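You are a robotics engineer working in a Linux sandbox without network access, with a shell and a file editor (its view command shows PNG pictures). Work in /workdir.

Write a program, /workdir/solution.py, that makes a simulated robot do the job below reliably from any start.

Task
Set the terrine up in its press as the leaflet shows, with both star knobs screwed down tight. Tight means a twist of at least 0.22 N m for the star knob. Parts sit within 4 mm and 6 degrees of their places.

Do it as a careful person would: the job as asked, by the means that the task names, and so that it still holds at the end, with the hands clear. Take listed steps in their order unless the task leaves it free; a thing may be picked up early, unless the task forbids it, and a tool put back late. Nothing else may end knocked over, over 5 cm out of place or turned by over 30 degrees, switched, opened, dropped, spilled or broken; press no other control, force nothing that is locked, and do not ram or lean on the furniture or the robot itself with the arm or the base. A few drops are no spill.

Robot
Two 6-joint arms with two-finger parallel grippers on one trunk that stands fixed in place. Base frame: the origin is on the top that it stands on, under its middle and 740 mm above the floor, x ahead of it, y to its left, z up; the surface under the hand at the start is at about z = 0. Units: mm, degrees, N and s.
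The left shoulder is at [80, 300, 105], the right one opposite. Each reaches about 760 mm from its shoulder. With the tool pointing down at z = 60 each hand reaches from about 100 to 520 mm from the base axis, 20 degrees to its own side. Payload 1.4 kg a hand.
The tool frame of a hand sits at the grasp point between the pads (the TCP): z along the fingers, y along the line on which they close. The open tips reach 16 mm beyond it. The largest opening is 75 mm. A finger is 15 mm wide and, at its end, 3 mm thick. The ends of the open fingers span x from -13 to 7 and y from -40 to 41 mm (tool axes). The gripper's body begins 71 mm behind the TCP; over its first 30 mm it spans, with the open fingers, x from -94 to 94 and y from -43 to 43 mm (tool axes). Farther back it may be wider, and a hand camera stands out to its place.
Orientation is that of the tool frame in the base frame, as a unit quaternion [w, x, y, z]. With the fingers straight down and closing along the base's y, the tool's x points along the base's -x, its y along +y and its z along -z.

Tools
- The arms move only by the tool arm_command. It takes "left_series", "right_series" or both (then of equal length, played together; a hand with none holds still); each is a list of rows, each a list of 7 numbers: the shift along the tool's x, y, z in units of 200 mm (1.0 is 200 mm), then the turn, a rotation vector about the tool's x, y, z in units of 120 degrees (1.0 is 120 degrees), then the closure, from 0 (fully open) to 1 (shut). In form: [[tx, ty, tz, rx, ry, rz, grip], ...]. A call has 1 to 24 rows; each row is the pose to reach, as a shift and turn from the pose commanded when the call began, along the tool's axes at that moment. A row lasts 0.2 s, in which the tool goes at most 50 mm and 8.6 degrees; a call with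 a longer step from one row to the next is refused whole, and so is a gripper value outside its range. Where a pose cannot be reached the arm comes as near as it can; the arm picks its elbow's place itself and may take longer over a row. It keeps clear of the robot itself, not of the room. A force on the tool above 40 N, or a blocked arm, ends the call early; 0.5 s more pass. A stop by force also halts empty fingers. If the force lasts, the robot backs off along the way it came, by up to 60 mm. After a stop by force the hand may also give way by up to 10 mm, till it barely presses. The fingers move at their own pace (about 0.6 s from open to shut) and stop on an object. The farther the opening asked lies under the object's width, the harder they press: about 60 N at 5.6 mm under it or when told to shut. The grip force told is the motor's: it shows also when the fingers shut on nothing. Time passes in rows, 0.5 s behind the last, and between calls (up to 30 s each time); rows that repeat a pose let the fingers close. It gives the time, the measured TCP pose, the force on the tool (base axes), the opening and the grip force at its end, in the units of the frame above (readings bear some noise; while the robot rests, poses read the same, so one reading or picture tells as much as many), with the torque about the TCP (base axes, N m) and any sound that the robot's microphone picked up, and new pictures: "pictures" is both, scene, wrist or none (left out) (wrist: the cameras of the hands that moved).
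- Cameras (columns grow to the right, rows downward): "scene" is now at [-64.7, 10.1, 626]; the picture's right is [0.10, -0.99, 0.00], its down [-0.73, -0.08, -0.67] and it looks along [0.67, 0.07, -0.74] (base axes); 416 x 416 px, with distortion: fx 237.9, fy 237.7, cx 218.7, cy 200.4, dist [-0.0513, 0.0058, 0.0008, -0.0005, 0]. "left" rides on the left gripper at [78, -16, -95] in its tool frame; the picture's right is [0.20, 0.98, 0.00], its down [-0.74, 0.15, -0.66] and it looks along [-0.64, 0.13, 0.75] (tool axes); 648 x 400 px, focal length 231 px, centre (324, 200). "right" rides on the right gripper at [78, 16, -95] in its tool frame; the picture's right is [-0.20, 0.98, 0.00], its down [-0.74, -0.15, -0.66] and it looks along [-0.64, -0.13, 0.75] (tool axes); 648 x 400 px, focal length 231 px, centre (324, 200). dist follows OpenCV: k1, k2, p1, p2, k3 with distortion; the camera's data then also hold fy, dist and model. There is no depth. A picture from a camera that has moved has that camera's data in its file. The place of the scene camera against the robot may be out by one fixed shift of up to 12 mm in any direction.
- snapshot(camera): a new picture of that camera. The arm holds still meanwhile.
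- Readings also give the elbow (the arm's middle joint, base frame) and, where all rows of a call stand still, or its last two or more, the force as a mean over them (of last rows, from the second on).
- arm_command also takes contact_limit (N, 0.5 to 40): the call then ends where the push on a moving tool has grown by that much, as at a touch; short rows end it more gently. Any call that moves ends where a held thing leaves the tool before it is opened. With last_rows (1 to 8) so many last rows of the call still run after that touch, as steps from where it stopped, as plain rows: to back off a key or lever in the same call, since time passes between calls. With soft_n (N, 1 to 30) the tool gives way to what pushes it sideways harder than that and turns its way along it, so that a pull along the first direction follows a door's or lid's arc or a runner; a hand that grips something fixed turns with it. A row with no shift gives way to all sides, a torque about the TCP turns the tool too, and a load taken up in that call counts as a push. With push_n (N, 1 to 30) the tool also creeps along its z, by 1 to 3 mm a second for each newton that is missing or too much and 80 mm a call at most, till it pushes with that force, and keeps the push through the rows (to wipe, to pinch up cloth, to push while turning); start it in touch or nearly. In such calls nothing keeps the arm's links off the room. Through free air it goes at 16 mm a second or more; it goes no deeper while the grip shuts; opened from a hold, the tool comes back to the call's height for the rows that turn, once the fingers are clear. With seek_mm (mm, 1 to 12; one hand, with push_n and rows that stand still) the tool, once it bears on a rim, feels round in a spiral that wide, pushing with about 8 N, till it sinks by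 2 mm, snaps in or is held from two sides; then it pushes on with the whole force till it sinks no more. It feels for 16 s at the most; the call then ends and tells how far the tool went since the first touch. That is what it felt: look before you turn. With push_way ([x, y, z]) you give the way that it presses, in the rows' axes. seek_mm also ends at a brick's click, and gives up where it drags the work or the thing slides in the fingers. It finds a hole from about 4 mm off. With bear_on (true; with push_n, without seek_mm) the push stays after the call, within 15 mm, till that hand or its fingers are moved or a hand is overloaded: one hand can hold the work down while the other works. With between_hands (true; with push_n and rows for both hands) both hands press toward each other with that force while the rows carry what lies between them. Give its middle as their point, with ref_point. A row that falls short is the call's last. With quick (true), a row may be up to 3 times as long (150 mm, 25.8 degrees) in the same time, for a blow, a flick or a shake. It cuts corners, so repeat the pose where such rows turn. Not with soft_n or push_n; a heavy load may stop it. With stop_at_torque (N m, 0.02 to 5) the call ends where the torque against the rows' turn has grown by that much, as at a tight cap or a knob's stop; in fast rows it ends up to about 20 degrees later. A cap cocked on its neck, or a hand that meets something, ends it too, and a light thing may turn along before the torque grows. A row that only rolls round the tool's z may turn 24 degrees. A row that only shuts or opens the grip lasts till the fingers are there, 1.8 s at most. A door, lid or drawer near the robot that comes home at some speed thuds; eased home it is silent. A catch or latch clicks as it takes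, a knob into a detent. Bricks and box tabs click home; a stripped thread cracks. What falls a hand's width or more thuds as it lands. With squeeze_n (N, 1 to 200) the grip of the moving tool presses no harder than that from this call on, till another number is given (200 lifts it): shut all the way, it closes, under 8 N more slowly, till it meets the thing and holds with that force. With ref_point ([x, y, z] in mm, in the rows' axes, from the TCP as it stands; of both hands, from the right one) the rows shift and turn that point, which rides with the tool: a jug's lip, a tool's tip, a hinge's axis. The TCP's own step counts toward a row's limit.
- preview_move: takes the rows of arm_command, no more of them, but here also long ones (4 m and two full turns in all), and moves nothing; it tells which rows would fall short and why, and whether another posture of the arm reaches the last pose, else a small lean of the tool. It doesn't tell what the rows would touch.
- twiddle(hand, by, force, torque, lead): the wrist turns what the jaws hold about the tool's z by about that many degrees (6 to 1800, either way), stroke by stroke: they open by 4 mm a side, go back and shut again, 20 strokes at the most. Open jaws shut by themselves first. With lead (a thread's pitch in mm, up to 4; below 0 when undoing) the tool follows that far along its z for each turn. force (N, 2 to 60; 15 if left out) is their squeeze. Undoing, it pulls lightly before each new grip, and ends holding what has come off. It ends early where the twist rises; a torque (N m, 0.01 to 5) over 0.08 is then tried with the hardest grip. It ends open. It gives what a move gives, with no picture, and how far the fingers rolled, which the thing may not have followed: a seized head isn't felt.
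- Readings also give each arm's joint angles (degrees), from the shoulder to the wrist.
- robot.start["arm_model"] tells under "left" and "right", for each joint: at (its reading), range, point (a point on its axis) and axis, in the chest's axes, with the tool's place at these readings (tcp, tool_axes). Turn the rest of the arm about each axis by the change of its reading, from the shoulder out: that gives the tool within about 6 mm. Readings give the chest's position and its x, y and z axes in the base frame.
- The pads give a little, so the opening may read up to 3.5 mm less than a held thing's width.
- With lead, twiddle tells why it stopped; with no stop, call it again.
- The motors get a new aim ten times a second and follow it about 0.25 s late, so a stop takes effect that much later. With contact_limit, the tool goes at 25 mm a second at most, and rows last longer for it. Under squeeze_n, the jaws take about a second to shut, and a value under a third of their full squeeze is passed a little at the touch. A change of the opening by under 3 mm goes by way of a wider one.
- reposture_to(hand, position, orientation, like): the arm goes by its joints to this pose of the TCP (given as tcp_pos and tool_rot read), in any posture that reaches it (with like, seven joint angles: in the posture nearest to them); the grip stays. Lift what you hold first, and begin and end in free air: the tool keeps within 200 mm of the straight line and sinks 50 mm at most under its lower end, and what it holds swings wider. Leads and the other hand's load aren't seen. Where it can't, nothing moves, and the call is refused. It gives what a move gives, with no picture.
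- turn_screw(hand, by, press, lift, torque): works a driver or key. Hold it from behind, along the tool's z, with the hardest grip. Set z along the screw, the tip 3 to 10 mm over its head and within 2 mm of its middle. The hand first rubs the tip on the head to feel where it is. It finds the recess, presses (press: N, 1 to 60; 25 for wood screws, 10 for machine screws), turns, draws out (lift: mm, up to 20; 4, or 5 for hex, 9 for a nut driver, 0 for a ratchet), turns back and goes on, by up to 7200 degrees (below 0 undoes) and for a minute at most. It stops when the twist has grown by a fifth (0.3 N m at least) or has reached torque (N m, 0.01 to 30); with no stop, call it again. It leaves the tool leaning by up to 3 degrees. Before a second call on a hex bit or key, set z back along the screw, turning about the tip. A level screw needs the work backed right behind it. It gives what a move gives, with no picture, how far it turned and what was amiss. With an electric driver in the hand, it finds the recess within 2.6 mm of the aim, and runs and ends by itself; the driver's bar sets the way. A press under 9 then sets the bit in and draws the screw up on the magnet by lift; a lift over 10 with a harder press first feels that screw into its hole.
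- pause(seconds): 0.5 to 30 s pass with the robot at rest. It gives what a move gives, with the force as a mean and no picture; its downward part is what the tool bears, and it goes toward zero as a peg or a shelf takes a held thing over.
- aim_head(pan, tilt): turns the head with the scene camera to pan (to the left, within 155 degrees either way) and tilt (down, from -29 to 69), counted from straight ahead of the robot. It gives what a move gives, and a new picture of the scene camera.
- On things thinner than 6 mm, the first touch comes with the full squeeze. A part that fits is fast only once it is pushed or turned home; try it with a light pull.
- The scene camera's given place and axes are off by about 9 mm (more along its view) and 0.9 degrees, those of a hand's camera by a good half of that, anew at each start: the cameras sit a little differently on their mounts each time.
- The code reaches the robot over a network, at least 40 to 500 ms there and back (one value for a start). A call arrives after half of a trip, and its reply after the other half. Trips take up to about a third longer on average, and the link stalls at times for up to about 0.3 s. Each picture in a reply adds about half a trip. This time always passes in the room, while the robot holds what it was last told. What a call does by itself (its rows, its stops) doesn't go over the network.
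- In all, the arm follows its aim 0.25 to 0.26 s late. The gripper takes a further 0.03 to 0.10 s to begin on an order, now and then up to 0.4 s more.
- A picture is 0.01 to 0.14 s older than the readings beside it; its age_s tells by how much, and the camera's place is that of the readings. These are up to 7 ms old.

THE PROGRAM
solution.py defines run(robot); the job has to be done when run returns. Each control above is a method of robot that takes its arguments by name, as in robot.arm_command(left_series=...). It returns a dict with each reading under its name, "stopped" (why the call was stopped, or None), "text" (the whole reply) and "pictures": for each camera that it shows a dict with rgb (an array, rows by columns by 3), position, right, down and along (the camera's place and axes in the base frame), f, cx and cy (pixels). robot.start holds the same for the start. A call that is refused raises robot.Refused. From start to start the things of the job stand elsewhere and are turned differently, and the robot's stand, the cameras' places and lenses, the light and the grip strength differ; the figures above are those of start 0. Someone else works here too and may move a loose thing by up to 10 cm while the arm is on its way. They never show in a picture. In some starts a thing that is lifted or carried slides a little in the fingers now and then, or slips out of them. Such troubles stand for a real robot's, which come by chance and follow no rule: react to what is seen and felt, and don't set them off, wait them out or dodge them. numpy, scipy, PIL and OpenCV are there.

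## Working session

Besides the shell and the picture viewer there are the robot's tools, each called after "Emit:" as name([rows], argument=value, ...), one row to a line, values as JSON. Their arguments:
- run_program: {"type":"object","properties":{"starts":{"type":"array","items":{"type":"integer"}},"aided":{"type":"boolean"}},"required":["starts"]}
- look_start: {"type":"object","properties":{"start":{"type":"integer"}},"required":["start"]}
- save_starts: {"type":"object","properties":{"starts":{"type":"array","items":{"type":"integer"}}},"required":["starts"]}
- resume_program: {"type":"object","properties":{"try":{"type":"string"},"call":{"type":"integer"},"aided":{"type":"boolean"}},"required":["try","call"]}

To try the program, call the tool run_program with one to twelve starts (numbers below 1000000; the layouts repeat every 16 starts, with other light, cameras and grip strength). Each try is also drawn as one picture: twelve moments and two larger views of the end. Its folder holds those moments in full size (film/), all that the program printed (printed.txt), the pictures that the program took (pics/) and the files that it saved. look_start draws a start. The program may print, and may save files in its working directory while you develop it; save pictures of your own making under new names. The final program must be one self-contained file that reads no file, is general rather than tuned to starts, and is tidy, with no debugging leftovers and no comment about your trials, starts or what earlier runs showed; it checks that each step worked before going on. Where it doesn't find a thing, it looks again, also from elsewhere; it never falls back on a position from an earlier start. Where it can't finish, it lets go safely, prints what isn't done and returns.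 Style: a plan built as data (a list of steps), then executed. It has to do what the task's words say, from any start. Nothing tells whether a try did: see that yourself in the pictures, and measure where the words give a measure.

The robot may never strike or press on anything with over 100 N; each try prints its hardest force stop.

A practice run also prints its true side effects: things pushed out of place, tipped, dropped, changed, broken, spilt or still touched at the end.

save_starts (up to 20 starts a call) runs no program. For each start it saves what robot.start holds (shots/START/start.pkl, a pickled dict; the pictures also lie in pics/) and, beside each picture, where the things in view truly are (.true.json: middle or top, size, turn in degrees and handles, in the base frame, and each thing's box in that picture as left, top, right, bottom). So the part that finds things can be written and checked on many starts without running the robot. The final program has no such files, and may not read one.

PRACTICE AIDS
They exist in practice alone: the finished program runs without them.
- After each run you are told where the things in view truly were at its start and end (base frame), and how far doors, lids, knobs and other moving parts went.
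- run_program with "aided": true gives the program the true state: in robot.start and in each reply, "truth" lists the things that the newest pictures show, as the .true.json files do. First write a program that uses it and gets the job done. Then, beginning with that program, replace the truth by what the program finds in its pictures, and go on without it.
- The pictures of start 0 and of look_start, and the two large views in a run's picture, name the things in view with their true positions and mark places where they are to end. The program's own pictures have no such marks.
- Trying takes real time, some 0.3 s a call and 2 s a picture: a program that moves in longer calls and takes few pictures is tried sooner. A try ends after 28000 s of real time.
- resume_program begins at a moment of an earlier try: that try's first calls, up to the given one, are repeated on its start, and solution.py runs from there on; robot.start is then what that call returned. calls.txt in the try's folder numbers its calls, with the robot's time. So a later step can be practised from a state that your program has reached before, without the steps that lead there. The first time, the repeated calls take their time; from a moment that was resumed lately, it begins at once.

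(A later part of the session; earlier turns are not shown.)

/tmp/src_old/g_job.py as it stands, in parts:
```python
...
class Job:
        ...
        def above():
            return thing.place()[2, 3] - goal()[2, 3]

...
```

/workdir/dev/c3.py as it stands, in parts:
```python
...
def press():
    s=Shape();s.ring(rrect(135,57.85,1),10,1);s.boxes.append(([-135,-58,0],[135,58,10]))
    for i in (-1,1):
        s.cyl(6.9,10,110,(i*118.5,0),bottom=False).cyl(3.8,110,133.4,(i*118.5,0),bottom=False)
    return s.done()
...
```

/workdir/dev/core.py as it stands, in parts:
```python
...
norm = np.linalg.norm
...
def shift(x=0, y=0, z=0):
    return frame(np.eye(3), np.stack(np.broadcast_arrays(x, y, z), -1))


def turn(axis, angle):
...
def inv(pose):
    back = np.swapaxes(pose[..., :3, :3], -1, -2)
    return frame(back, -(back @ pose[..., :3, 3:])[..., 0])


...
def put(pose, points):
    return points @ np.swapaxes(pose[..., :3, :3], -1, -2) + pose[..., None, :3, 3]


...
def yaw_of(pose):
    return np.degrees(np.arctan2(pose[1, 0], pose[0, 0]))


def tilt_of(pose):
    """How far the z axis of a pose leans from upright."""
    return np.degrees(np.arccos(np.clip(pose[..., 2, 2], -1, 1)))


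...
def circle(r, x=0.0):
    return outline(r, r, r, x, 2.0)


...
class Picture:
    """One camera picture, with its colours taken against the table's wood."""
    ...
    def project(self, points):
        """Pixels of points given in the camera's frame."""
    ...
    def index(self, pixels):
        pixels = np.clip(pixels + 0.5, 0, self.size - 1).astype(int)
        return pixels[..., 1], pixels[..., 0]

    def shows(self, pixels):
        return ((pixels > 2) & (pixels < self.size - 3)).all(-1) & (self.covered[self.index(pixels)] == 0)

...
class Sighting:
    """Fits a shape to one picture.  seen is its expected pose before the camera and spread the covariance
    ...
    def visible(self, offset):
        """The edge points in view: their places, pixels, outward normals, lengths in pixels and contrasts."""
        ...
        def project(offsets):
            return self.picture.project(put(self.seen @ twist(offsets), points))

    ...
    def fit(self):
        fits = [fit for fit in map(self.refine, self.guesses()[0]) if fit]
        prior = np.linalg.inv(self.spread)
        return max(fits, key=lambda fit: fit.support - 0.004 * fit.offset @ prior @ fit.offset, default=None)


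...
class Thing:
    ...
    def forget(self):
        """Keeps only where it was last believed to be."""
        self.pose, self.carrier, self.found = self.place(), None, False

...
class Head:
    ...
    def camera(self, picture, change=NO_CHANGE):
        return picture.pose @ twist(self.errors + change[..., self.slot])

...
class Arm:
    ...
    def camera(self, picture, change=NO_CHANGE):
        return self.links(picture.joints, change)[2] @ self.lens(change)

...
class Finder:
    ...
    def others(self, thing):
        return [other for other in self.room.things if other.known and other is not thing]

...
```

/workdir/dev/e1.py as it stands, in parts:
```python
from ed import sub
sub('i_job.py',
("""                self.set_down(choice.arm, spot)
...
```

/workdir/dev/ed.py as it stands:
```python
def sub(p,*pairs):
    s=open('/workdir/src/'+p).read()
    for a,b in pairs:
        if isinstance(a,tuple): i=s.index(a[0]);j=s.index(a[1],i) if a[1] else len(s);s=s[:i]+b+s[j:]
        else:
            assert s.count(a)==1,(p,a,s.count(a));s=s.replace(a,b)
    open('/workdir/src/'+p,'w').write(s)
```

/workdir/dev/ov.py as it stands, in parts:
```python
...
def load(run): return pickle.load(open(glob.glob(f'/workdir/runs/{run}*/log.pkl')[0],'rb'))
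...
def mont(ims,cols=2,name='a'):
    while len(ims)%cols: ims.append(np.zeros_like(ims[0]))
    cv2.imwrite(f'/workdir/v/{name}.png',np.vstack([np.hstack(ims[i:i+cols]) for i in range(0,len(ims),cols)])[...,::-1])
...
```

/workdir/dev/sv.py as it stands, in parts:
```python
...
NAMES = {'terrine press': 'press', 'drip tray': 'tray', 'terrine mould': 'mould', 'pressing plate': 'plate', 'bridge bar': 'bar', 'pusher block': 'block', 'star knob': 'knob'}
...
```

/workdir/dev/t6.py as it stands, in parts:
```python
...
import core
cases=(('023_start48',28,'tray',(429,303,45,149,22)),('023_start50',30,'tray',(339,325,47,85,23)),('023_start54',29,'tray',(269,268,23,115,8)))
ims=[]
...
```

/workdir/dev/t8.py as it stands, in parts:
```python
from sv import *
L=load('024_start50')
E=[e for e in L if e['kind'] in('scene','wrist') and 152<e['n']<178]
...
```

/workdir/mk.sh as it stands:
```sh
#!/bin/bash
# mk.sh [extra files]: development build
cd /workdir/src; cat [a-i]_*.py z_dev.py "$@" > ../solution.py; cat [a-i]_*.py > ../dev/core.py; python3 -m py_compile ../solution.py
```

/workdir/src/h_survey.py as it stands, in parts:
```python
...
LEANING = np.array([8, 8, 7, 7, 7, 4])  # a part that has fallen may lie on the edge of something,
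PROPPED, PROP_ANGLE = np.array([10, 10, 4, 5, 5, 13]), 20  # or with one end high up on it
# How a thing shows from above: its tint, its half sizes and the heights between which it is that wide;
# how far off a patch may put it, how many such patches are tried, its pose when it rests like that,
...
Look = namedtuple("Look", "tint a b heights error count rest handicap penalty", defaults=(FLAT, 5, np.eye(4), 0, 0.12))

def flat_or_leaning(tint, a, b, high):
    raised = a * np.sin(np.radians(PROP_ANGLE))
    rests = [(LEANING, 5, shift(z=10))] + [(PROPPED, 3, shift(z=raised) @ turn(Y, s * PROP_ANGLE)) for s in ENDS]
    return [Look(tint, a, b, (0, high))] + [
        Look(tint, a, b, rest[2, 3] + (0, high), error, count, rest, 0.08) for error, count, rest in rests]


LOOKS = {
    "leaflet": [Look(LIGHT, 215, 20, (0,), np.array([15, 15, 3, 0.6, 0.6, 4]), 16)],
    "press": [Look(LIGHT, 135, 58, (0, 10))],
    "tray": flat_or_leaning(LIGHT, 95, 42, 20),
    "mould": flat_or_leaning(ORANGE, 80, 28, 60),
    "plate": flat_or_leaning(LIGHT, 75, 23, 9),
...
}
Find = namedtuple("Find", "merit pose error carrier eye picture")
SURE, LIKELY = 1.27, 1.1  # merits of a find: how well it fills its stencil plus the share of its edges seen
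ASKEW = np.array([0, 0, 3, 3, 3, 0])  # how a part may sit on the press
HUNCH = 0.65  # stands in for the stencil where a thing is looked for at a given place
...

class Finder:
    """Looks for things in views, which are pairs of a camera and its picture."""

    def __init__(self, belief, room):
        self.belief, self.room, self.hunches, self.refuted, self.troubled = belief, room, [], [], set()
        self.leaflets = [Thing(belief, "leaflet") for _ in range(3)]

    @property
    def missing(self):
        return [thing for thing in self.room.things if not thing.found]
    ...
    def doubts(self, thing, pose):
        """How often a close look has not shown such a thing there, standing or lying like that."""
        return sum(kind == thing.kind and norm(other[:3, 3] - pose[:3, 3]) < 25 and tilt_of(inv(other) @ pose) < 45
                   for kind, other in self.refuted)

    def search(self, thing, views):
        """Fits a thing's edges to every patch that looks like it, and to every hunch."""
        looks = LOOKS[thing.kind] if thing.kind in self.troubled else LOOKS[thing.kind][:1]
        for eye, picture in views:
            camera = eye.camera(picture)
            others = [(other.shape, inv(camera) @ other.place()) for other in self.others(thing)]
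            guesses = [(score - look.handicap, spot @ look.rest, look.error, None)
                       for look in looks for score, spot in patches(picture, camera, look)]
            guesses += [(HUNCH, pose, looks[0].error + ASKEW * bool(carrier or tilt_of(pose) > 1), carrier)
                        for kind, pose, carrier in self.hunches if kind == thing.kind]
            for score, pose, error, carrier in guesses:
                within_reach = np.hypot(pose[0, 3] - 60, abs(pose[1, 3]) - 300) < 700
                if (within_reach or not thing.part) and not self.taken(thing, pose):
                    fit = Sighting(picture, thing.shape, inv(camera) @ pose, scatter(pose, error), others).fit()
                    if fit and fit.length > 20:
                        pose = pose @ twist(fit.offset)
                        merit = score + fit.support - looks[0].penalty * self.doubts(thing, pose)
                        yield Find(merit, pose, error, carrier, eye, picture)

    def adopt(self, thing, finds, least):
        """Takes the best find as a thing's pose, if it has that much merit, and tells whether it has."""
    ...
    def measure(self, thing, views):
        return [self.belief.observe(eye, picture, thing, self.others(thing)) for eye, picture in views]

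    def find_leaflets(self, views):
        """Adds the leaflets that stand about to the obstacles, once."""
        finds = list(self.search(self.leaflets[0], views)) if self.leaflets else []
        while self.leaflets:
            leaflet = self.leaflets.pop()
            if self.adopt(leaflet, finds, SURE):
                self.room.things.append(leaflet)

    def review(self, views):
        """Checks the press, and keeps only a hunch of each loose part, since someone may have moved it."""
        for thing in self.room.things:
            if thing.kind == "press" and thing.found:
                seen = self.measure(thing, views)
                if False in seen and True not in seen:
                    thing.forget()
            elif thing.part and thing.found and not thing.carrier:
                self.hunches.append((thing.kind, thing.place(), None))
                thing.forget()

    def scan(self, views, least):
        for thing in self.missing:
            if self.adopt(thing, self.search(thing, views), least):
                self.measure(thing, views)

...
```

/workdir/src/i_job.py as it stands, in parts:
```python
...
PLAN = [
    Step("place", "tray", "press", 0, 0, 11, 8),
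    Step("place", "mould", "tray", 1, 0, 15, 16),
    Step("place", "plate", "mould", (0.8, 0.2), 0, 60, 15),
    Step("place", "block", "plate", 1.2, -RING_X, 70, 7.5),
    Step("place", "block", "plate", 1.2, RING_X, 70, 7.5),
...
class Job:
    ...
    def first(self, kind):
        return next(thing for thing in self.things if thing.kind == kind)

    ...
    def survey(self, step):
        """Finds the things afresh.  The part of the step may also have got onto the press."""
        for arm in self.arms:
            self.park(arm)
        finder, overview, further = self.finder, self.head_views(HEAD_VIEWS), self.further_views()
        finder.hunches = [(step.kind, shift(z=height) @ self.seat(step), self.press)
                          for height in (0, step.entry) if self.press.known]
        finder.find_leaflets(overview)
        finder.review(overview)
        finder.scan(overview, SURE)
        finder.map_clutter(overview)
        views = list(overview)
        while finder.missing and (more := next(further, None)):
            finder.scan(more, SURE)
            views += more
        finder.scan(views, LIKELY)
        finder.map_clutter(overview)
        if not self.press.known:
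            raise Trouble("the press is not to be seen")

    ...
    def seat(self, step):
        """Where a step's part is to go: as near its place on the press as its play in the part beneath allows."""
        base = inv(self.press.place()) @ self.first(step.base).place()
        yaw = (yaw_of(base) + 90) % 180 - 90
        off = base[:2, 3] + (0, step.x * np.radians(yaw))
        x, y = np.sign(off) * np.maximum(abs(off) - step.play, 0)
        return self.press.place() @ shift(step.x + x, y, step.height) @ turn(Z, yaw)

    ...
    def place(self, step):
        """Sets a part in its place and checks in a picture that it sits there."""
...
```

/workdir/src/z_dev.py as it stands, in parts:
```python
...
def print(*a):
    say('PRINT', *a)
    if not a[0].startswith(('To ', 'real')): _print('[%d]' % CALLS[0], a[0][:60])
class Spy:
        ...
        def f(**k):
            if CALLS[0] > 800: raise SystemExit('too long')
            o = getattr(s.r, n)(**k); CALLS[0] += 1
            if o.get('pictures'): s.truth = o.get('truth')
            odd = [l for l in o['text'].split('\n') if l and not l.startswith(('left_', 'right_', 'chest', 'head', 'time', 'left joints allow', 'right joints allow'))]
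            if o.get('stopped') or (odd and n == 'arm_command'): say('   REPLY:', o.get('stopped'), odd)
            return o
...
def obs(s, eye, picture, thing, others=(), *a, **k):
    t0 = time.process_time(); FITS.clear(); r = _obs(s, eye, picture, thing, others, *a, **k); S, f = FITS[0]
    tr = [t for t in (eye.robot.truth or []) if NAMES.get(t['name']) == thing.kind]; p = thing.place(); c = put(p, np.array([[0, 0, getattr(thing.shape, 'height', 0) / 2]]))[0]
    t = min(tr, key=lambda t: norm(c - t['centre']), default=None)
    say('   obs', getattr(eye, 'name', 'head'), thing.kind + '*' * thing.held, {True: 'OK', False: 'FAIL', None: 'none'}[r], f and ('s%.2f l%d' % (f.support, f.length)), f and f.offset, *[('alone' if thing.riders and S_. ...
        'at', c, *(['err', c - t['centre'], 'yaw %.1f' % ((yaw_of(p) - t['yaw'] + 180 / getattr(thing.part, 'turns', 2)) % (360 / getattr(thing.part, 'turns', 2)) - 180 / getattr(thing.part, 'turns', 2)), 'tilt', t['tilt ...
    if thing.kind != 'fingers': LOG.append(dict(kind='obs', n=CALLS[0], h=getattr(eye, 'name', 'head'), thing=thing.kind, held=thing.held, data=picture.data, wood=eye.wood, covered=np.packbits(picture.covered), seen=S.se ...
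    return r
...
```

View /workdir/v/a.png

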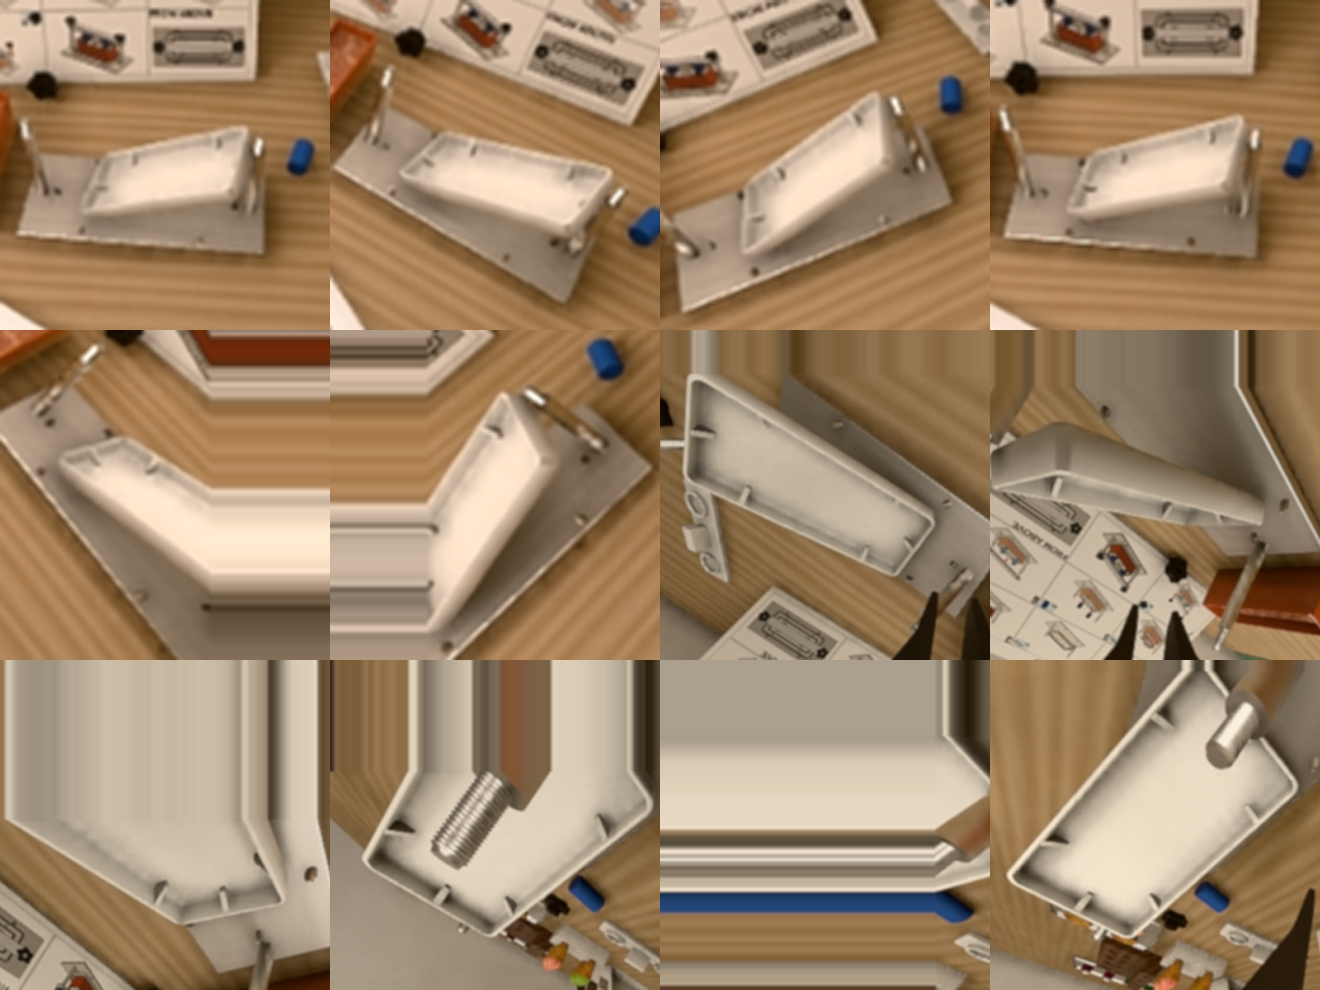

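```bash
cd /workdir; ./py - <<'E'
from ed import sub
sub('h_survey.py',
("""PROPPED, PROP_ANGLE = np.array([10, 10, 4, 5, 5, 13]), 20  # or with one end high up on it
""","""PROPPED = np.array([10, 10, 4, 5, 5, 13])  # or with one end high up on it,
STREWN = np.array([20, 15, 5, 6, 5, 10])  # or anywhere about its seat on the press
"""),
(("def flat_or_leaning","LOOKS = {"),'''def propped(half_length, angle):
    """The pose of a part of which one end is raised."""
    return shift(z=half_length * abs(np.sin(np.radians(angle)))) @ turn(Y, angle)


def flat_or_leaning(tint, a, b, high):
    rests = [(LEANING, 5, shift(z=10))] + [(PROPPED, 3, propped(a, angle)) for angle in (-20, 20)]
    return [Look(tint, a, b, (0, high))] + [
        Look(tint, a, b, rest[2, 3] + (0, high), error, count, rest, 0.08) for error, count, rest in rests]


'''),
("""Find = namedtuple("Find",""","""Hunch = namedtuple("Hunch", "kind pose error carrier")
Find = namedtuple("Find","""),
("""            guesses += [(HUNCH, pose, looks[0].error + ASKEW * bool(carrier or tilt_of(pose) > 1), carrier)
                        for kind, pose, carrier in self.hunches if kind == thing.kind]
""","""            guesses += [(HUNCH, *hunch[1:]) for hunch in self.hunches if hunch.kind == thing.kind]
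"""),
("""                self.hunches.append((thing.kind, thing.place(), None))
""","""                error = LOOKS[thing.kind][0].error + ASKEW * (tilt_of(thing.place()) > 1)
                self.hunches.append(Hunch(thing.kind, thing.place(), error, None))
"""),
("""    def review(self, views):
""",'''    def suspect(self, kind, seat, entry, press):
        """Starts the hunches afresh: a part may be in its seat, stuck above it or have fallen there."""
        look = LOOKS[kind][0]
        self.hunches = [Hunch(kind, shift(z=height) @ seat, look.error + ASKEW, press) for height in (0, entry)]
        if kind in self.troubled and look.a > look.b:
            self.hunches += [Hunch(kind, seat @ propped(look.a, angle), STREWN, press) for angle in range(-33, 34, 11)]

    def review(self, views):
'''))
sub('i_job.py',
(("        finder.hunches = [(step.kind","        finder.find_leaflets"),"""        finder.hunches.clear()
        if self.press.known:
            finder.suspect(step.kind, self.seat(step), step.entry, self.press)
"""))
E
./mk.sh; cat > dev/t5.py <<'E'
from sv import *
cases=(('024_start50',152,'tray'),('018_start59',42,'tray'),('023_start48',28,'tray'),('023_start50',30,'tray'),('023_start54',29,'tray'),('023_start49',375,'bar'),('023_start49',155,'plate'),('023_start49',28,'tray'),('023_start49',108,'mould'))
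for run,n,kind in cases:
    L=load(run);E0=[e for e in L if e['kind']=='scene'][:3];job,views=survey(E0);f=job.finder
    f.find_leaflets(views);f.scan(views,SURE);f.troubled.add(kind)
    E=[e for e in L if e['kind']=='scene' and e['n']>n][:3];_,v=survey(E);views=[(job.head,p) for _,p in v]
    th=job.first(kind);th.forget();order=['tray','mould','plate','block','bar']
    for t in job.things:
        if t.kind in order[:order.index(kind)]: t.forget()
    step=next(s for s in PLAN if s.kind==kind);t0=time.process_time()
    f.suspect(kind,job.press.place()@shift(z=step.height),step.entry,job.press)
    F=sorted(f.search(th,views),key=lambda x:-x.merit);ok=f.adopt(th,F,LIKELY)
    if ok: f.measure(th,views)
    print(run,kind,[(t['centre'],t['yaw'],t['tilt']) for e in E for t in e['truth'] if NAMES.get(t['name'])==kind][:1],'->',ok,' '.join('%.2f%s'%(x.merit,'h' if x.carrier else '') for x in F[:5]),put(th.place(),np.array([[0,0,th.shape.height/2]]))[0].round(),round(yaw_of(th.place())),round(tilt_of(th.place())),'best hunch %.2f'%max([x.merit for x in F if x.carrier],default=0),'%.0fs'%(time.process_time()-t0))
E
./py dev/t5.py
```

```text
024_start50 tray [([356.0, 17.0, 69.0], -105.0, 32)] -> True 1.21h 1.20h 1.20h 1.17h 1.17h [358.  17.  69.] 75 32 best hunch 1.21 19s
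018_start59 tray [([314.0, -59.0, 26.0], -88.0, 7)] -> True 1.15h 1.14h 1.14h 1.14h 1.14h [312. -60.  27.] -88 1 best hunch 1.15 20s
023_start48 tray [([429.0, 303.0, 45.0], 149.0, 22)] -> True 1.35h 1.21h 1.13h 1.09 1.05 [453.  13.  74.] -2 46 best hunch 1.35 20s
023_start50 tray [([339.0, 325.0, 47.0], 85.0, 23)] -> True 1.24 1.18 1.17 1.15 1.07 [346. 330.  41.] -95 23 best hunch 1.06 19s
023_start54 tray [([269.0, 268.0, 23.0], 115.0, 8)] -> True 1.17 1.15 1.15 1.13 1.10 [274. 273.  20.] -64 7 best hunch 0.98 19s
023_start49 bar [([368.0, -119.0, 17.0], -85.0, 0)] -> True 1.67 1.66 1.65 1.56 1.52 [ 367. -129.   14.] -86 4 best hunch 1.32 13s
023_start49 plate [([469.0, -381.0, 25.0], 173.0, 22)] -> True 1.31 1.31 1.28 1.27 1.22 [ 472. -394.   18.] 171 0 best hunch 1.17 19s
023_start49 tray [([275.0, -145.0, 19.0], -66.0, 7)] -> True 1.47 1.44 1.40 1.36 1.36 [ 272. -152.   19.] -66 7 best hunch 1.00 21s
023_start49 mould [([273.0, -148.0, 39.0], 117.0, 9)] -> True 1.58 1.52 1.52 1.49 1.48 [ 273. -156.   37.] -64 10 best hunch 0.95 10s
```

```bash
cd /workdir; cat > dev/t9.py <<'E'
from sv import *
def show(th,F,others):
    ims=[]
    for x in F:
        cam=x.eye.camera(x.picture);S=Sighting(x.picture,th.shape,inv(cam)@x.pose,np.eye(6),[(o.shape,inv(cam)@o.place()) for o in others])
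        pts,px,out,ln,c=S.visible(np.zeros(6));m=px.mean(0);r=int(np.ptp(px,axis=0).max()/2+25)
        im=cv2.resize(cv2.getRectSubPix(x.picture.data['rgb'],(2*r,2*r),tuple(map(float,m))),(330,330),interpolation=cv2.INTER_CUBIC)
        for p in px: cv2.circle(im,tuple(map(int,((p-m)*165/r+165))),1,(0,255,0),-1)
        cv2.putText(im,'%.2f l%d'%(x.merit,ln.sum()),(3,14),0,0.5,(255,255,0),1);ims.append(im)
    return ims
ims=[]
for run,n,kind in (('023_start48',28,'tray'),('023_start49',375,'bar')):
    L=load(run);E0=[e for e in L if e['kind']=='scene'][:3];job,views=survey(E0);f=job.finder
    f.find_leaflets(views);f.scan(views,SURE);f.troubled.add(kind)
    E=[e for e in L if e['kind']=='scene' and e['n']>n][:3];_,v=survey(E);views=[(job.head,p) for _,p in v]
    th=job.first(kind);th.forget()
    step=next(s for s in PLAN if s.kind==kind)
    f.suspect(kind,job.press.place()@shift(z=step.height),step.entry,job.press)
    F=sorted(f.search(th,views),key=lambda x:-x.merit)
    ims+=show(th,[x for x in F if x.carrier][:3]+[x for x in F if not x.carrier][:1],f.others(th))
mont(ims,4)
E
./py dev/t9.py
```

```text
(no output)
```

View /workdir/v/a.png

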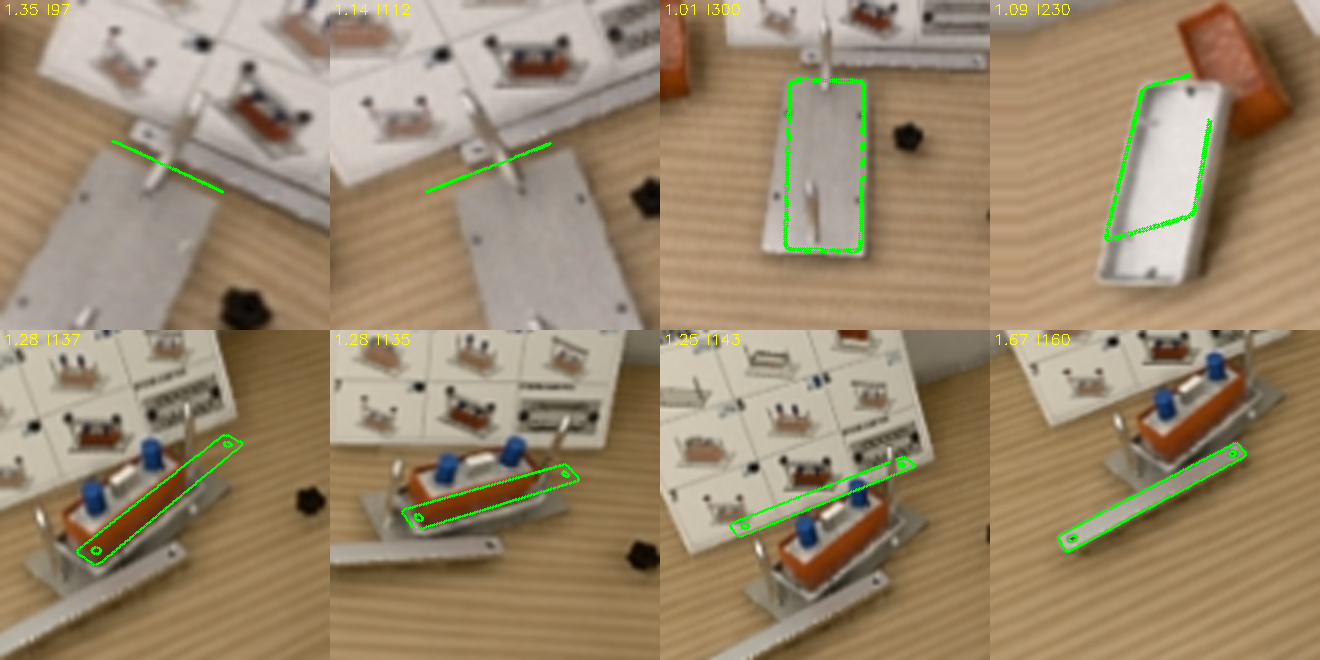

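```bash
cd /workdir; ./py - <<'E'
from ed import sub
sub('h_survey.py',
("""a part may be in its seat, stuck above it or have fallen there.""","""a part may be in its seat or stuck above it, and a broad one may lie across it."""),
("""look.a > look.b:
            self.hunches += [Hunch(kind, seat @ propped(look.a, angle), STREWN, press) for angle in range(-33, 34, 11)]
""","""look.b > 20:
            self.hunches += [Hunch(kind, seat @ propped(look.a, angle), STREWN, press) for angle in range(-30, 31, 10)]
"""),
("""                        merit = score + fit.support - looks[0].penalty * self.doubts(thing, pose)
                        yield Find(merit, pose, error, carrier, eye, picture)
""","""                        merit = score + fit.support - looks[0].penalty * self.doubts(thing, pose)
                        edge_on = carrier and (inv(pose) @ camera)[2, 3] < 50
                        yield Find(0 if edge_on else merit, pose, error, carrier, eye, picture)
"""))
E
./mk.sh; cat >> dev/t5.py <<'E'
    if run=='024_start50':
        class Eye:
            def camera(s,p,change=None): return p.cam
        th.forget()
        for e in [e for e in L if e['kind']=='wrist' and 160<e['n']<178]:
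            p=pic(e);p.cam=e['camera'];F=sorted(f.search(th,[(Eye(),p)]),key=lambda x:-x.merit)
            print('   ',e['n'],['%.2f%s %s %.0f'%(x.merit,'h' if x.carrier else '',put(x.pose,np.array([[0,0,10]]))[0].round(),tilt_of(x.pose)) for x in F[:3]])
E
./py dev/t5.py
```

```text
024_start50 tray [([356.0, 17.0, 69.0], -105.0, 32)] -> True 1.21h 1.20h 1.20h 1.17h 1.17h [361.  17.  67.] 75 32 best hunch 1.21 18s
    167 ['1.40h [357.  15.  69.] 32', '1.14h [366.  10.  54.] 32', '0.97h [369.   8.  47.] 25']
    169 ['1.07h [328.  47.  34.] 6', '1.06h [336.  54.  24.] 3', '1.03h [325.  39.  40.] 4']
    171 ['1.01h [341.  23.  51.] 6', '1.01h [341.  24.  50.] 6', '0.98h [347.  54.  39.] 7']
    173 ['1.18h [371.  18.  25.] 6', '1.16h [364.  37.  56.] 31', '1.15h [369.  34.  36.] 5']
    175 ['1.42h [365.  27.  55.] 17', '1.42h [376.  22.  24.] 10', '1.42h [372.  42.  37.] 10']
    177 ['1.37h [358.  15.  67.] 32', '1.23 [ 307. -369.   28.] 16', '1.17h [361.  30.  58.] 32']
018_start59 tray [([314.0, -59.0, 26.0], -88.0, 7)] -> True 1.15h 1.14h 1.14h 1.14h 1.14h [312. -60.  27.] -88 1 best hunch 1.15 19s
023_start48 tray [([429.0, 303.0, 45.0], 149.0, 22)] -> False 1.09 1.08 1.06 1.04 1.04 [287. 258.  10.] -16 0 best hunch 1.01 19s
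023_start50 tray [([339.0, 325.0, 47.0], 85.0, 23)] -> True 1.20 1.18 1.17 1.15 1.07 [345. 329.  43.] -95 23 best hunch 1.06 19s
023_start54 tray [([269.0, 268.0, 23.0], 115.0, 8)] -> True 1.17 1.15 1.15 1.13 1.07 [274. 273.  20.] -64 7 best hunch 0.98 19s
023_start49 bar [([368.0, -119.0, 17.0], -85.0, 0)] -> True 1.67 1.66 1.65 1.56 1.56 [ 367. -129.   14.] -86 4 best hunch 1.23 10s
023_start49 plate [([469.0, -381.0, 25.0], 173.0, 22)] -> True 1.31 1.31 1.28 1.27 1.22 [ 464. -391.   26.] 171 16 best hunch 1.16 18s
023_start49 tray [([275.0, -145.0, 19.0], -66.0, 7)] -> True 1.47 1.40 1.37 1.36 1.36 [ 272. -152.   19.] -66 7 best hunch 0.97 20s
023_start49 mould [([273.0, -148.0, 39.0], 117.0, 9)] -> True 1.58 1.52 1.52 1.49 1.48 [ 273. -156.   37.] -64 10 best hunch 0.95 10s
```

```bash
cd /workdir; ./py - <<'E'
from ed import sub
sub('h_survey.py',
("""                        edge_on = carrier and (inv(pose) @ camera)[2, 3] < 50
                        yield Find(0 if edge_on else merit, pose, error, carrier, eye, picture)
""","""                        if not carrier or in_full_view(picture, thing.shape, inv(camera) @ pose):
                            yield Find(merit, pose, error, carrier, eye, picture)
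"""),
("""class Finder:
""",'''def in_full_view(picture, shape, seen):
    """Whether a picture shows most of a shape, and from above."""
    return inv(seen)[2, 3] > 50 and picture.shows(picture.project(put(seen, shape.corners))).mean() > 0.7


class Finder:
'''))
E
./mk.sh; cat dev/kn.py; cat src/y_stress2.txt; cat dev/t2.py; wc dev/mock.py; cat dev/mock.py | cut -c1-260
```

```text
from ov import *
import re,ast
def cases():
    out=[]
    for s in (48,49,50,52,53,55,56,57,58,60,61,62):
        run='024_start%d'%s;txt=open(f'/workdir/runs/{run}/say.txt').read();L=None
        for m in re.finditer(r'\[(\d+)\] STRESS view (\[.*?\]) (\d+)',txt):
            L=L or load(run);n=int(m[1]);e=next(e for e in L if e['kind']=='wrist' and e['n']==n)
            c=ast.literal_eval(m[2]);yaw=next(t['yaw'] for x in L if x['kind']=='scene' for t in x['truth'] if list(t['centre'])==c)
            out.append((s,n,np.array(c),int(m[3]),yaw,e))
    return out
if __name__=='__main__':
    C=cases();pickle.dump(C,open('/workdir/dev/knobs.pkl','wb'));ims=[]
    for s,n,c,tilt,yaw,e in C:
        p=Picture(e['data'],e['wood']);px=p.project(put(inv(e['camera']),c[None]))[0].astype(int)
        im=np.pad((255*(e['data']['rgb']/255.)**0.55).astype(np.uint8),((60,60),(60,60),(0,0)))[px[1]+25:px[1]+95,px[0]+25:px[0]+95]
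        im=cv2.resize(im,(175,175),interpolation=cv2.INTER_CUBIC);cv2.putText(im,'%d t%d z%d'%(s,tilt,c[2]),(2,12),0,0.45,(255,255,0),1);ims.append(im)
    mont(ims,8)


# ---- stress: knobs and blocks are dropped in passing before the plan begins
FULL = list(PLAN); _run = Job.run
def run5(s):
    PLAN[:] = FULL[:5]
    try: _run(s)
    finally: PLAN[:] = FULL
Job.run = run5
def truths(s, kind):
    out = {}
    for e in [e for e in LOG if e['kind'] == 'scene'][-3:]:
        for t in e['truth'] or []:
            if NAMES.get(t['name']) == kind: out[tuple(t['centre'])] = t
    return list(out.values())
def toss(s, step, rng):
    s.survey(step)
    T = truths(s, step.kind); say('STRESS state', step.kind, [(t['centre'], t['tilt']) for t in T])
    good = [th for th in s.things if th.kind == step.kind and th.found and any(t['tilt'] < 10 and norm(th.place()[:2, 3] - t['centre'][:2]) < 30 for t in T)]
    if step.kind == 'knob':
        for th in [th for th in s.things if th.kind == 'knob' and th not in good]: s.things.remove(th)
    if not good: return False
    if not s.calibrated: s.call_any()
    choice, thing = min(((s.planner.choose(th, s.seat(step), step.entry), th) for th in good), key=lambda p: p[0].cost + rng.uniform(0, 15))
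    if not choice.arm: return False
    s.take(thing, choice); arm = choice.arm
    for k in range(20000):
        here = thing.place(); h = rng.uniform(50, 150)
        pose = shift(*(here[:2, 3] + rng.normal(size=2) * (50 + k / 30)), h) @ turn(Z, yaw_of(here) + rng.normal() * 20) @ turn(X, rng.normal() * 5) @ turn(Y, rng.normal() * 5)
        a = rng.uniform(0, 6.28); way = np.array([np.cos(a), np.sin(a)]); path = shift(*(way[:, None] * np.linspace(-75, 75, 7))) @ pose
        q = arm.solve(path @ inv(thing.pose)); low = np.array([[*(pose[:2, 3] + way * 30), 15]])
        if leeway(q).min() > 5 and s.room.gaps(arm, q, WIDEST, thing).min() > 20 and 170 < pose[0, 3] < 480 and abs(pose[1, 3]) < 380 and s.room.clearance(arm, low, np.zeros(1), [thing], table=False) > 44: break
    else: say('STRESS none'); s.put_loads_down(); return True
    s.room.travel(arm, q[0])
    rows = untwist(inv(forward(arm.side, arm.aim)) @ forward(arm.side, q[1:] + arm.aim - q[0])) / np.repeat([200, 120], 3)
    rows = np.c_[rows, [1, 1, 0.2, 0.2, 0.2, 0.2]].tolist(); say('STRESS drop', step.kind, pose[:3, 3], 'tilt', tilt_of(pose))
    r = arm.robot.arm_command(**{arm.name + '_series': rows + rows[-1:]}); arm.read(r)
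    arm.aim = arm.q if r['stopped'] else q[-1] + arm.aim - q[0]; arm.opening = arm.opened = 60; arm.adrift = True; arm.drop(); s.finder.troubled.add(step.kind)
    arm.take_aim()
    return True
_further, _co = Job.further_views, Job.carry_out
def carry_out(s, step):
    if step is PLAN[0]:
        rng = np.random.default_rng(int(s.arms[0].q.sum() * 1e4) % 99991); Job.further_views = lambda s: iter(())
        for st, n in ((FULL[6], 5), (FULL[3], 3)):
            for i in range(n):
                try:
                    if not toss(s, st, rng): break
                except Trouble as t: say('STRESS trouble', t); s.free_hands(); s.put_loads_down()
            s.survey(st); T = truths(s, st.kind); say('STRESS end', st.kind, [(t['centre'], t['tilt']) for t in T])
            if st.kind == 'knob':
                for th in [th for th in s.things if th.kind == 'knob']:
                    if not (th.found and any(t['tilt'] < 10 and norm(th.place()[:2, 3] - t['centre'][:2]) < 30 for t in T)): s.things.remove(th)
                arm = s.call_any()
                for t in T:
                    if t['tilt'] > 10:
                        for q in s.planner.viewpoints(arm, np.array(t['centre']), 2):
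                            with suppress(Trouble): s.room.travel(arm, q); arm.snap(); say('STRESS view', t['centre'], t['tilt'])
        Job.further_views = _further
    return _co(s, step)
Job.carry_out = carry_out
from mock import *
PLAN[:]=PLAN[:5]
def extra(s):
    if getattr(s,'laid',0): return
    s.laid=1
    for th in s.things:
        if th.kind=='block':
            sp=shift(*th.pose[:2,3])@turn(Z,np.random.uniform(0,360));rests=[sp@l.rest for l in LOOKS['block'][1:]]
            th.pose=max(rests,key=lambda p:p[:3,2]@((-60,0,620)-p[:3,3]))
Job.extra=extra
np.random.seed(1)
for i in map(int,sys.argv[1:]):
    r=Mock(i);j=r.job=Job(r);j.i=i;t=time.time()
    try: j.run()
    except Exception: print(traceback.format_exc()[-700:])
  57  234 3570 dev/mock.py
import os;os.environ['OPENBLAS_NUM_THREADS']='1'
import core,pickle,time,sys,json,glob,traceback
from core import *
np.set_printoptions(precision=1, suppress=True, linewidth=200)
NAMES = {'terrine press': 'press', 'drip tray': 'tray', 'terrine mould': 'mould', 'pressing plate': 'plate', 'bridge bar': 'bar', 'pusher block': 'block', 'star knob': 'knob'}
class Mock:
    class Refused(Exception): pass
    def __init__(s,i):
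        s.start=pickle.load(open(f'/workdir/shots/{i}/start.pkl','rb'));s.o=dict(s.start);s.calls=s.rows=s.turns=0
        s.M={h:frame(Rotation.from_quat(np.roll(s.o[h+'_tool_rot'],-1)).as_matrix(),s.o[h+'_tcp_pos']) for h in SIDES}
    def arm_command(s,**k):
        s.calls+=1
        for h in SIDES:
            if h+'_series' in k:
                R=np.array(k[h+'_series']);s.rows+=len(R);P=s.M[h]@twist(R[:,:6]*np.repeat([200,120],3));d=untwist(inv(np.concatenate([s.M[h][None],P[:-1]]))@P)
                if norm(d[:,:3],axis=1).max()>50 or norm(d[:,3:],axis=1).max()>8.6: raise s.Refused('step')
                s.M[h]=P[-1];arm=[a for a in s.job.arms if a.name==h][0]
                q=arm.q
                for qq in backward(SIDES[h],P): qq=qq-arm.sag(qq);q=np.clip(q,qq-deadband(qq),qq+deadband(qq))
                M=forward(SIDES[h],q);s.o[h+'_tcp_pos']=M[:3,3];s.o[h+'_tool_rot']=np.roll(Rotation.from_matrix(M[:3,:3]).as_quat(),1);s.o[h+'_joint angles']=np.insert(q,2,0)
                w=75*(1-R[-1,6]);s.o[h+'_gripper_width']=w if w>0 else arm.grasp.grip.width-0.5
                s.turns+=k.get('squeeze_n',200)<50;s.o[h+'_wrist_torque']=[0,0,0.6*(s.turns%4==3)]
        return dict(s.o,stopped=None,text='')
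    def aim_head(s,**k): return s.start
    def reposture_to(s,**k): return dict(s.o,stopped=None,text='')
def layout(i):
    th={}
    for f in glob.glob(f'/workdir/shots/{i}/pics/*.true.json'):
        for t in json.load(open(f))['things']: th[(t['name'],tuple(t['centre']))]=t
    return list(th.values())
def survey(s,step):
    for t in layout(s.i):
        if t['name'] in NAMES:
            th = next((x for x in s.things if x.kind == NAMES[t['name']] and not x.found),None)
            if th: s.belief.assume(th, shift(*t['centre'][:2],0)@turn(Z,t['yaw']), ON_TABLE)
    for th in s.things:
        if not th.found: s.belief.assume(th,shift(300,-330,0),ON_TABLE)
    if hasattr(s,'extra'): s.extra()
Job.calibrate=lambda s,arm:s.calibrated.add(arm);Job.survey=survey;Job.look=lambda s,arm,*t,**k:[setattr(x,"support",1) or True for x in t];Arm.see_fingers=lambda s:0
_b=Descent.bites;Descent.bites=lambda s:_b(s) or True
Job.sits_well=lambda s,th,step:(setattr(th,'pose',shift(step.x,0,step.height)@turn(Z,180*round(yaw_of(th.pose)/180))),True)[1]
_s=Descent.sinks;Descent.sinks=lambda s:_s(s) or True
def wrap(cls, name, after):
    old = getattr(cls, name)
    def new(s, *a, **k):
        r = old(s, *a, **k); after(s, r, *a, **k); return r
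    setattr(cls, name, new)
def tilt(c): return round(np.degrees(np.arccos(-c.reach[2,2])))
wrap(Job,'take',lambda s,r,th,c: print(th.kind,c.arm.name[0],'%.0f/%d'%(c.cost,tilt(c)),end=' | '))
wrap(Planner,'turning',lambda s,c,th: print('turn',c.arm and c.arm.name[0],'%.0f/%d'%(c.cost,c.arm and tilt(c)),end=' | '))
wrap(Planner,'relay',lambda s,r,*a: print('relay %.0f'%r[0],end=' '))
if __name__=='__main__':
  for i in map(int,sys.argv[1:]):
    r=Mock(i);j=r.job=Job(r);j.i=i;t=time.time()
    try: j.run()
    except Exception: print(traceback.format_exc()[-700:])
    print('== start',i,'calls',r.calls,'rows',r.rows,'cpu %.0f'%(time.time()-t),flush=True)
```

```bash
cd /workdir; ./py - <<'E'
from ov import *
C=pickle.load(open('/workdir/dev/knobs.pkl','rb'))
for s,n,c,tilt,yaw,e in C: print(s,n,c,tilt,yaw,'dist %.0f'%norm(e['camera'][:3,3]-c),'elev %.0f'%np.degrees(np.arcsin((e['camera'][2,3]-c[2])/norm(e['camera'][:3,3]-c))))
L=load('024_start48')
seen=set()
for s in (48,49,50,52,53,55,56,57,58,60,61,62):
  for e in load('024_start%d'%s):
    for t in e.get('truth') or []:
        if 'knob' in t['name'] and (t['tilt'],t['centre'][2]) not in seen: seen.add((t['tilt'],t['centre'][2]));print(s,t)
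E
grep -h "mv tighten" runs/021_start73/say.txt | sed -n '1,12p' | cut -c1-200
```

```text
48 92 [356. -54.  19.] 160 -125.0 dist 349 elev 45
48 94 [356. -54.  19.] 160 -125.0 dist 298 elev 48
48 96 [ 333. -230.   16.] 49 129.0 dist 256 elev 55
48 98 [ 333. -230.   16.] 49 129.0 dist 232 elev 25
49 110 [ 422. -349.   12.] 180 38.0 dist 283 elev 59
49 112 [ 422. -349.   12.] 180 38.0 dist 237 elev 37
50 74 [545. 176.  20.] 90 82.0 dist 329 elev 49
50 76 [545. 176.  20.] 90 82.0 dist 292 elev 21
50 78 [ 411. -286.   12.] 180 -81.0 dist 324 elev 17
50 81 [ 411. -286.   12.] 180 -81.0 dist 301 elev 45
52 59 [ 557. -320.   12.] 180 -96.0 dist 356 elev 43
52 61 [ 557. -320.   12.] 180 -96.0 dist 247 elev 26
52 63 [ 478. -383.   17.] 165 -135.0 dist 255 elev 27
52 65 [ 478. -383.   17.] 165 -135.0 dist 334 elev 30
53 66 [ 268. -120.   16.] 49 119.0 dist 320 elev 55
53 68 [ 268. -120.   16.] 49 119.0 dist 267 elev 47
55 93 [299.  50.  18.] 162 46.0 dist 270 elev 56
55 95 [299.  50.  18.] 162 46.0 dist 234 elev 41
55 97 [ 301. -108.   12.] 180 79.0 dist 314 elev 35
55 99 [ 301. -108.   12.] 180 79.0 dist 264 elev 51
56 73 [ 202. -164.   24.] 180 101.0 dist 344 elev 41
56 75 [ 202. -164.   24.] 180 101.0 dist 223 elev 47
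56 77 [ 279. -185.   12.] 180 -85.0 dist 353 elev 41
56 79 [ 279. -185.   12.] 180 -85.0 dist 247 elev 72
57 61 [  12. -101.   12.] 180 116.0 dist 349 elev 46
57 63 [  12. -101.   12.] 180 116.0 dist 281 elev 30
58 83 [ 366. -519.   32.] 180 -55.0 dist 323 elev 46
58 85 [ 366. -519.   32.] 180 -55.0 dist 271 elev 60
58 87 [438.  53.  12.] 180 93.0 dist 359 elev 53
58 89 [438.  53.  12.] 180 93.0 dist 279 elev 25
60 108 [206. 109.  20.] 90 101.0 dist 238 elev 65
60 110 [206. 109.  20.] 90 101.0 dist 265 elev 43
60 112 [ 269. -277.   16.] 49 -54.0 dist 334 elev 29
60 114 [ 269. -277.   16.] 49 -54.0 dist 298 elev 33
61 104 [ 199. -147.   12.] 180 -177.0 dist 249 elev 70
61 107 [ 199. -147.   12.] 180 -177.0 dist 280 elev 75
62 110 [ 452. -178.   12.] 180 85.0 dist 337 elev 39
62 112 [ 452. -178.   12.] 180 85.0 dist 245 elev 21
62 114 [ 492. -230.   12.] 180 -14.0 dist 305 elev 20
62 116 [ 492. -230.   12.] 180 -14.0 dist 326 elev 36
48 {'name': 'star knob', 'centre': [405.0, -93.0, 12.0], 'size': [42.0, 40.0, 24.0], 'yaw': -155.0, 'tilt': 0, 'foot_top_z': [0.0, 24.0]}
48 {'name': 'star knob', 'centre': [289.0, -199.0, 37.0], 'size': [42.0, 40.0, 24.0], 'yaw': -136.0, 'tilt': 0, 'foot_top_z': [24.0, 49.0]}
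48 {'name': 'star knob', 'centre': [403.0, -92.0, 35.0], 'size': [42.0, 40.0, 24.0], 'yaw': -155.0, 'tilt': 1, 'foot_top_z': [23.0, 48.0]}
48 {'name': 'star knob', 'centre': [356.0, -54.0, 19.0], 'size': [42.0, 40.0, 24.0], 'yaw': -125.0, 'tilt': 160, 'foot_top_z': [-3.0, 40.0]}
48 {'name': 'star knob', 'centre': [302.0, -112.0, 33.0], 'size': [42.0, 40.0, 24.0], 'yaw': -118.0, 'tilt': 1, 'foot_top_z': [21.0, 45.0]}
48 {'name': 'star knob', 'centre': [333.0, -230.0, 16.0], 'size': [42.0, 40.0, 24.0], 'yaw': 129.0, 'tilt': 49, 'foot_top_z': [-12.0, 43.0]}
49 {'name': 'star knob', 'centre': [366.0, -433.0, 35.0], 'size': [42.0, 40.0, 24.0], 'yaw': 162.0, 'tilt': 0, 'foot_top_z': [23.0, 47.0]}
49 {'name': 'star knob', 'centre': [284.0, -565.0, 36.0], 'size': [42.0, 40.0, 24.0], 'yaw': -60.0, 'tilt': 0, 'foot_top_z': [24.0, 48.0]}
49 {'name': 'star knob', 'centre': [294.0, -368.0, 12.0], 'size': [42.0, 40.0, 24.0], 'yaw': -81.0, 'tilt': 2, 'foot_top_z': [-1.0, 26.0]}
49 {'name': 'star knob', 'centre': [422.0, -349.0, 12.0], 'size': [42.0, 40.0, 24.0], 'yaw': 38.0, 'tilt': 180, 'foot_top_z': [0.0, 24.0]}
49 {'name': 'star knob', 'centre': [290.0, -365.0, 37.0], 'size': [42.0, 40.0, 24.0], 'yaw': -81.0, 'tilt': 2, 'foot_top_z': [24.0, 49.0]}
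50 {'name': 'star knob', 'centre': [545.0, 176.0, 20.0], 'size': [42.0, 40.0, 24.0], 'yaw': 82.0, 'tilt': 90, 'foot_top_z': [-6.0, 46.0]}
52 {'name': 'star knob', 'centre': [478.0, -383.0, 17.0], 'size': [42.0, 40.0, 24.0], 'yaw': -135.0, 'tilt': 165, 'foot_top_z': [0.0, 33.0]}
55 {'name': 'star knob', 'centre': [346.0, 81.0, 34.0], 'size': [42.0, 40.0, 24.0], 'yaw': -4.0, 'tilt': 1, 'foot_top_z': [22.0, 47.0]}
55 {'name': 'star knob', 'centre': [299.0, 50.0, 18.0], 'size': [42.0, 40.0, 24.0], 'yaw': 46.0, 'tilt': 162, 'foot_top_z': [-2.0, 38.0]}
55 {'name': 'star knob', 'centre': [184.0, -98.0, 36.0], 'size': [42.0, 40.0, 24.0], 'yaw': -113.0, 'tilt': 1, 'foot_top_z': [24.0, 49.0]}
55 {'name': 'star knob', 'centre': [202.0, -154.0, 37.0], 'size': [42.0, 40.0, 24.0], 'yaw': -145.0, 'tilt': 1, 'foot_top_z': [24.0, 49.0]}
56 {'name': 'star knob', 'centre': [595.0, -260.0, 33.0], 'size': [42.0, 40.0, 24.0], 'yaw': 16.0, 'tilt': 0, 'foot_top_z': [21.0, 46.0]}
56 {'name': 'star knob', 'centre': [202.0, -164.0, 24.0], 'size': [42.0, 40.0, 24.0], 'yaw': 101.0, 'tilt': 180, 'foot_top_z': [12.0, 36.0]}
58 {'name': 'star knob', 'centre': [366.0, -519.0, 32.0], 'size': [42.0, 40.0, 24.0], 'yaw': -55.0, 'tilt': 180, 'foot_top_z': [20.0, 44.0]}
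60 {'name': 'star knob', 'centre': [202.0, -198.0, 39.0], 'size': [42.0, 40.0, 24.0], 'yaw': -172.0, 'tilt': 3, 'foot_top_z': [25.0, 52.0]}
61 {'name': 'star knob', 'centre': [162.0, -197.0, 38.0], 'size': [42.0, 40.0, 24.0], 'yaw': -170.0, 'tilt': 0, 'foot_top_z': [25.0, 50.0]}
62 {'name': 'star knob', 'centre': [434.0, -303.0, 34.0], 'size': [42.0, 40.0, 24.0], 'yaw': 97.0, 'tilt': 0, 'foot_top_z': [22.0, 46.0]}
62 {'name': 'star knob', 'centre': [458.0, -137.0, 35.0], 'size': [42.0, 40.0, 24.0], 'yaw': -97.0, 'tilt': 2, 'foot_top_z': [22.0, 48.0]}
[237]       mv tighten.approach.travel [304.9 235.9 196.1] yaw 99.7 F [3.0, 0.0, 2.4] T [-0.04, 0.07, -0.04] w 55.8 0.0
[239]       mv tighten.approach.glide [307.1 236.4 187.8] yaw 99.9 F [1.9, -0.4, 2.2] T [0.01, 0.07, -0.05] w 55.8 0.1
[241]       mv tighten.approach.glide [308.  237.7 160. ] yaw 100.0 F [2.4, -2.2, 2.1] T [-0.05, 0.06, 0.0] w 55.8 0.1
[309]       mv tighten.withdraw.glide [304.7 236.7 189.1] yaw 63.0 F [-2.5, 1.0, -1.7] T [0.0, -0.03, 0.02] w 56.1 0.0
[338]       mv tighten.approach.travel [308.7   0.5 193.7] yaw 66.5 F [-0.2, -0.5, 1.5] T [-0.02, 0.02, -0.08] w 55.8 0.0
[340]       mv tighten.approach.glide [311.4   0.8 187.7] yaw 67.2 F [2.8, -3.4, 2.8] T [0.02, 0.05, 0.02] w 55.8 0.0
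[342]       mv tighten.approach.glide [315.2  -1.9 162.9] yaw 67.0 F [1.4, -2.7, 2.1] T [0.04, 0.0, 0.06] w 55.8 0.1
[412]       mv tighten.withdraw.glide [314.    6.4 187.4] yaw 30.4 F [-1.9, 3.5, -2.3] T [-0.03, -0.06, 0.03] w 55.8 0.1
```

```bash
cd /workdir; grep -h "mv .*tighten" runs/02[01]_start*/say.txt | awk '{print $(NF-1), ($NF>30?"firm":($NF>3?"light":"open"))}' | grep -v open | sort | uniq -c | awk '{printf "%s:%s(%s) ", $2,$3,$1}' | cut -c1-1500; echo; ./py - <<'E'
from ov import *
C=pickle.load(open('/workdir/dev/knobs.pkl','rb'));ims=[]
for s,n,c,tilt,yaw,e in C:
    if tilt in (49,90) or (s,tilt) in((49,180),(61,180),(62,180)):
        p=Picture(e['data'],e['wood']);px=p.project(put(inv(e['camera']),c[None]))[0].astype(int)
        im=np.pad((255*(e['data']['rgb']/255.)**0.5).astype(np.uint8),((60,60),(60,60),(0,0)))[px[1]+30:px[1]+90,px[0]+30:px[0]+90]
        im=cv2.resize(im,(210,210),interpolation=cv2.INTER_CUBIC);cv2.putText(im,'%d t%d z%d'%(s,tilt,c[2]),(2,12),0,0.45,(255,255,0),1);ims.append(im)
mont(ims,6)
E
```

```text
34.0:light(1) 39.3:firm(3) 39.6:firm(8) 39.6:light(16) 39.7:light(15) 39.8:light(48) 39.9:firm(3) 39.9:light(9) 40.0:firm(14) 40.0:light(4) 40.1:firm(10) 40.1:light(5) 40.2:firm(5) 40.2:light(5) 40.3:firm(23) 40.3:light(5) 40.4:light(1) 40.5:firm(15) 40.5:light(19) 40.6:firm(15) 40.6:light(13) 40.7:firm(11) 40.7:light(13) 40.8:firm(61) 40.8:light(29) 40.9:firm(25) 40.9:light(11) 41.0:firm(15) 41.0:light(19) 41.1:light(55) 41.2:light(102) 41.3:light(96) 41.4:light(211) 41.5:light(195) 41.6:light(144) 41.7:light(25) 41.8:light(38) 41.9:light(6) 
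```

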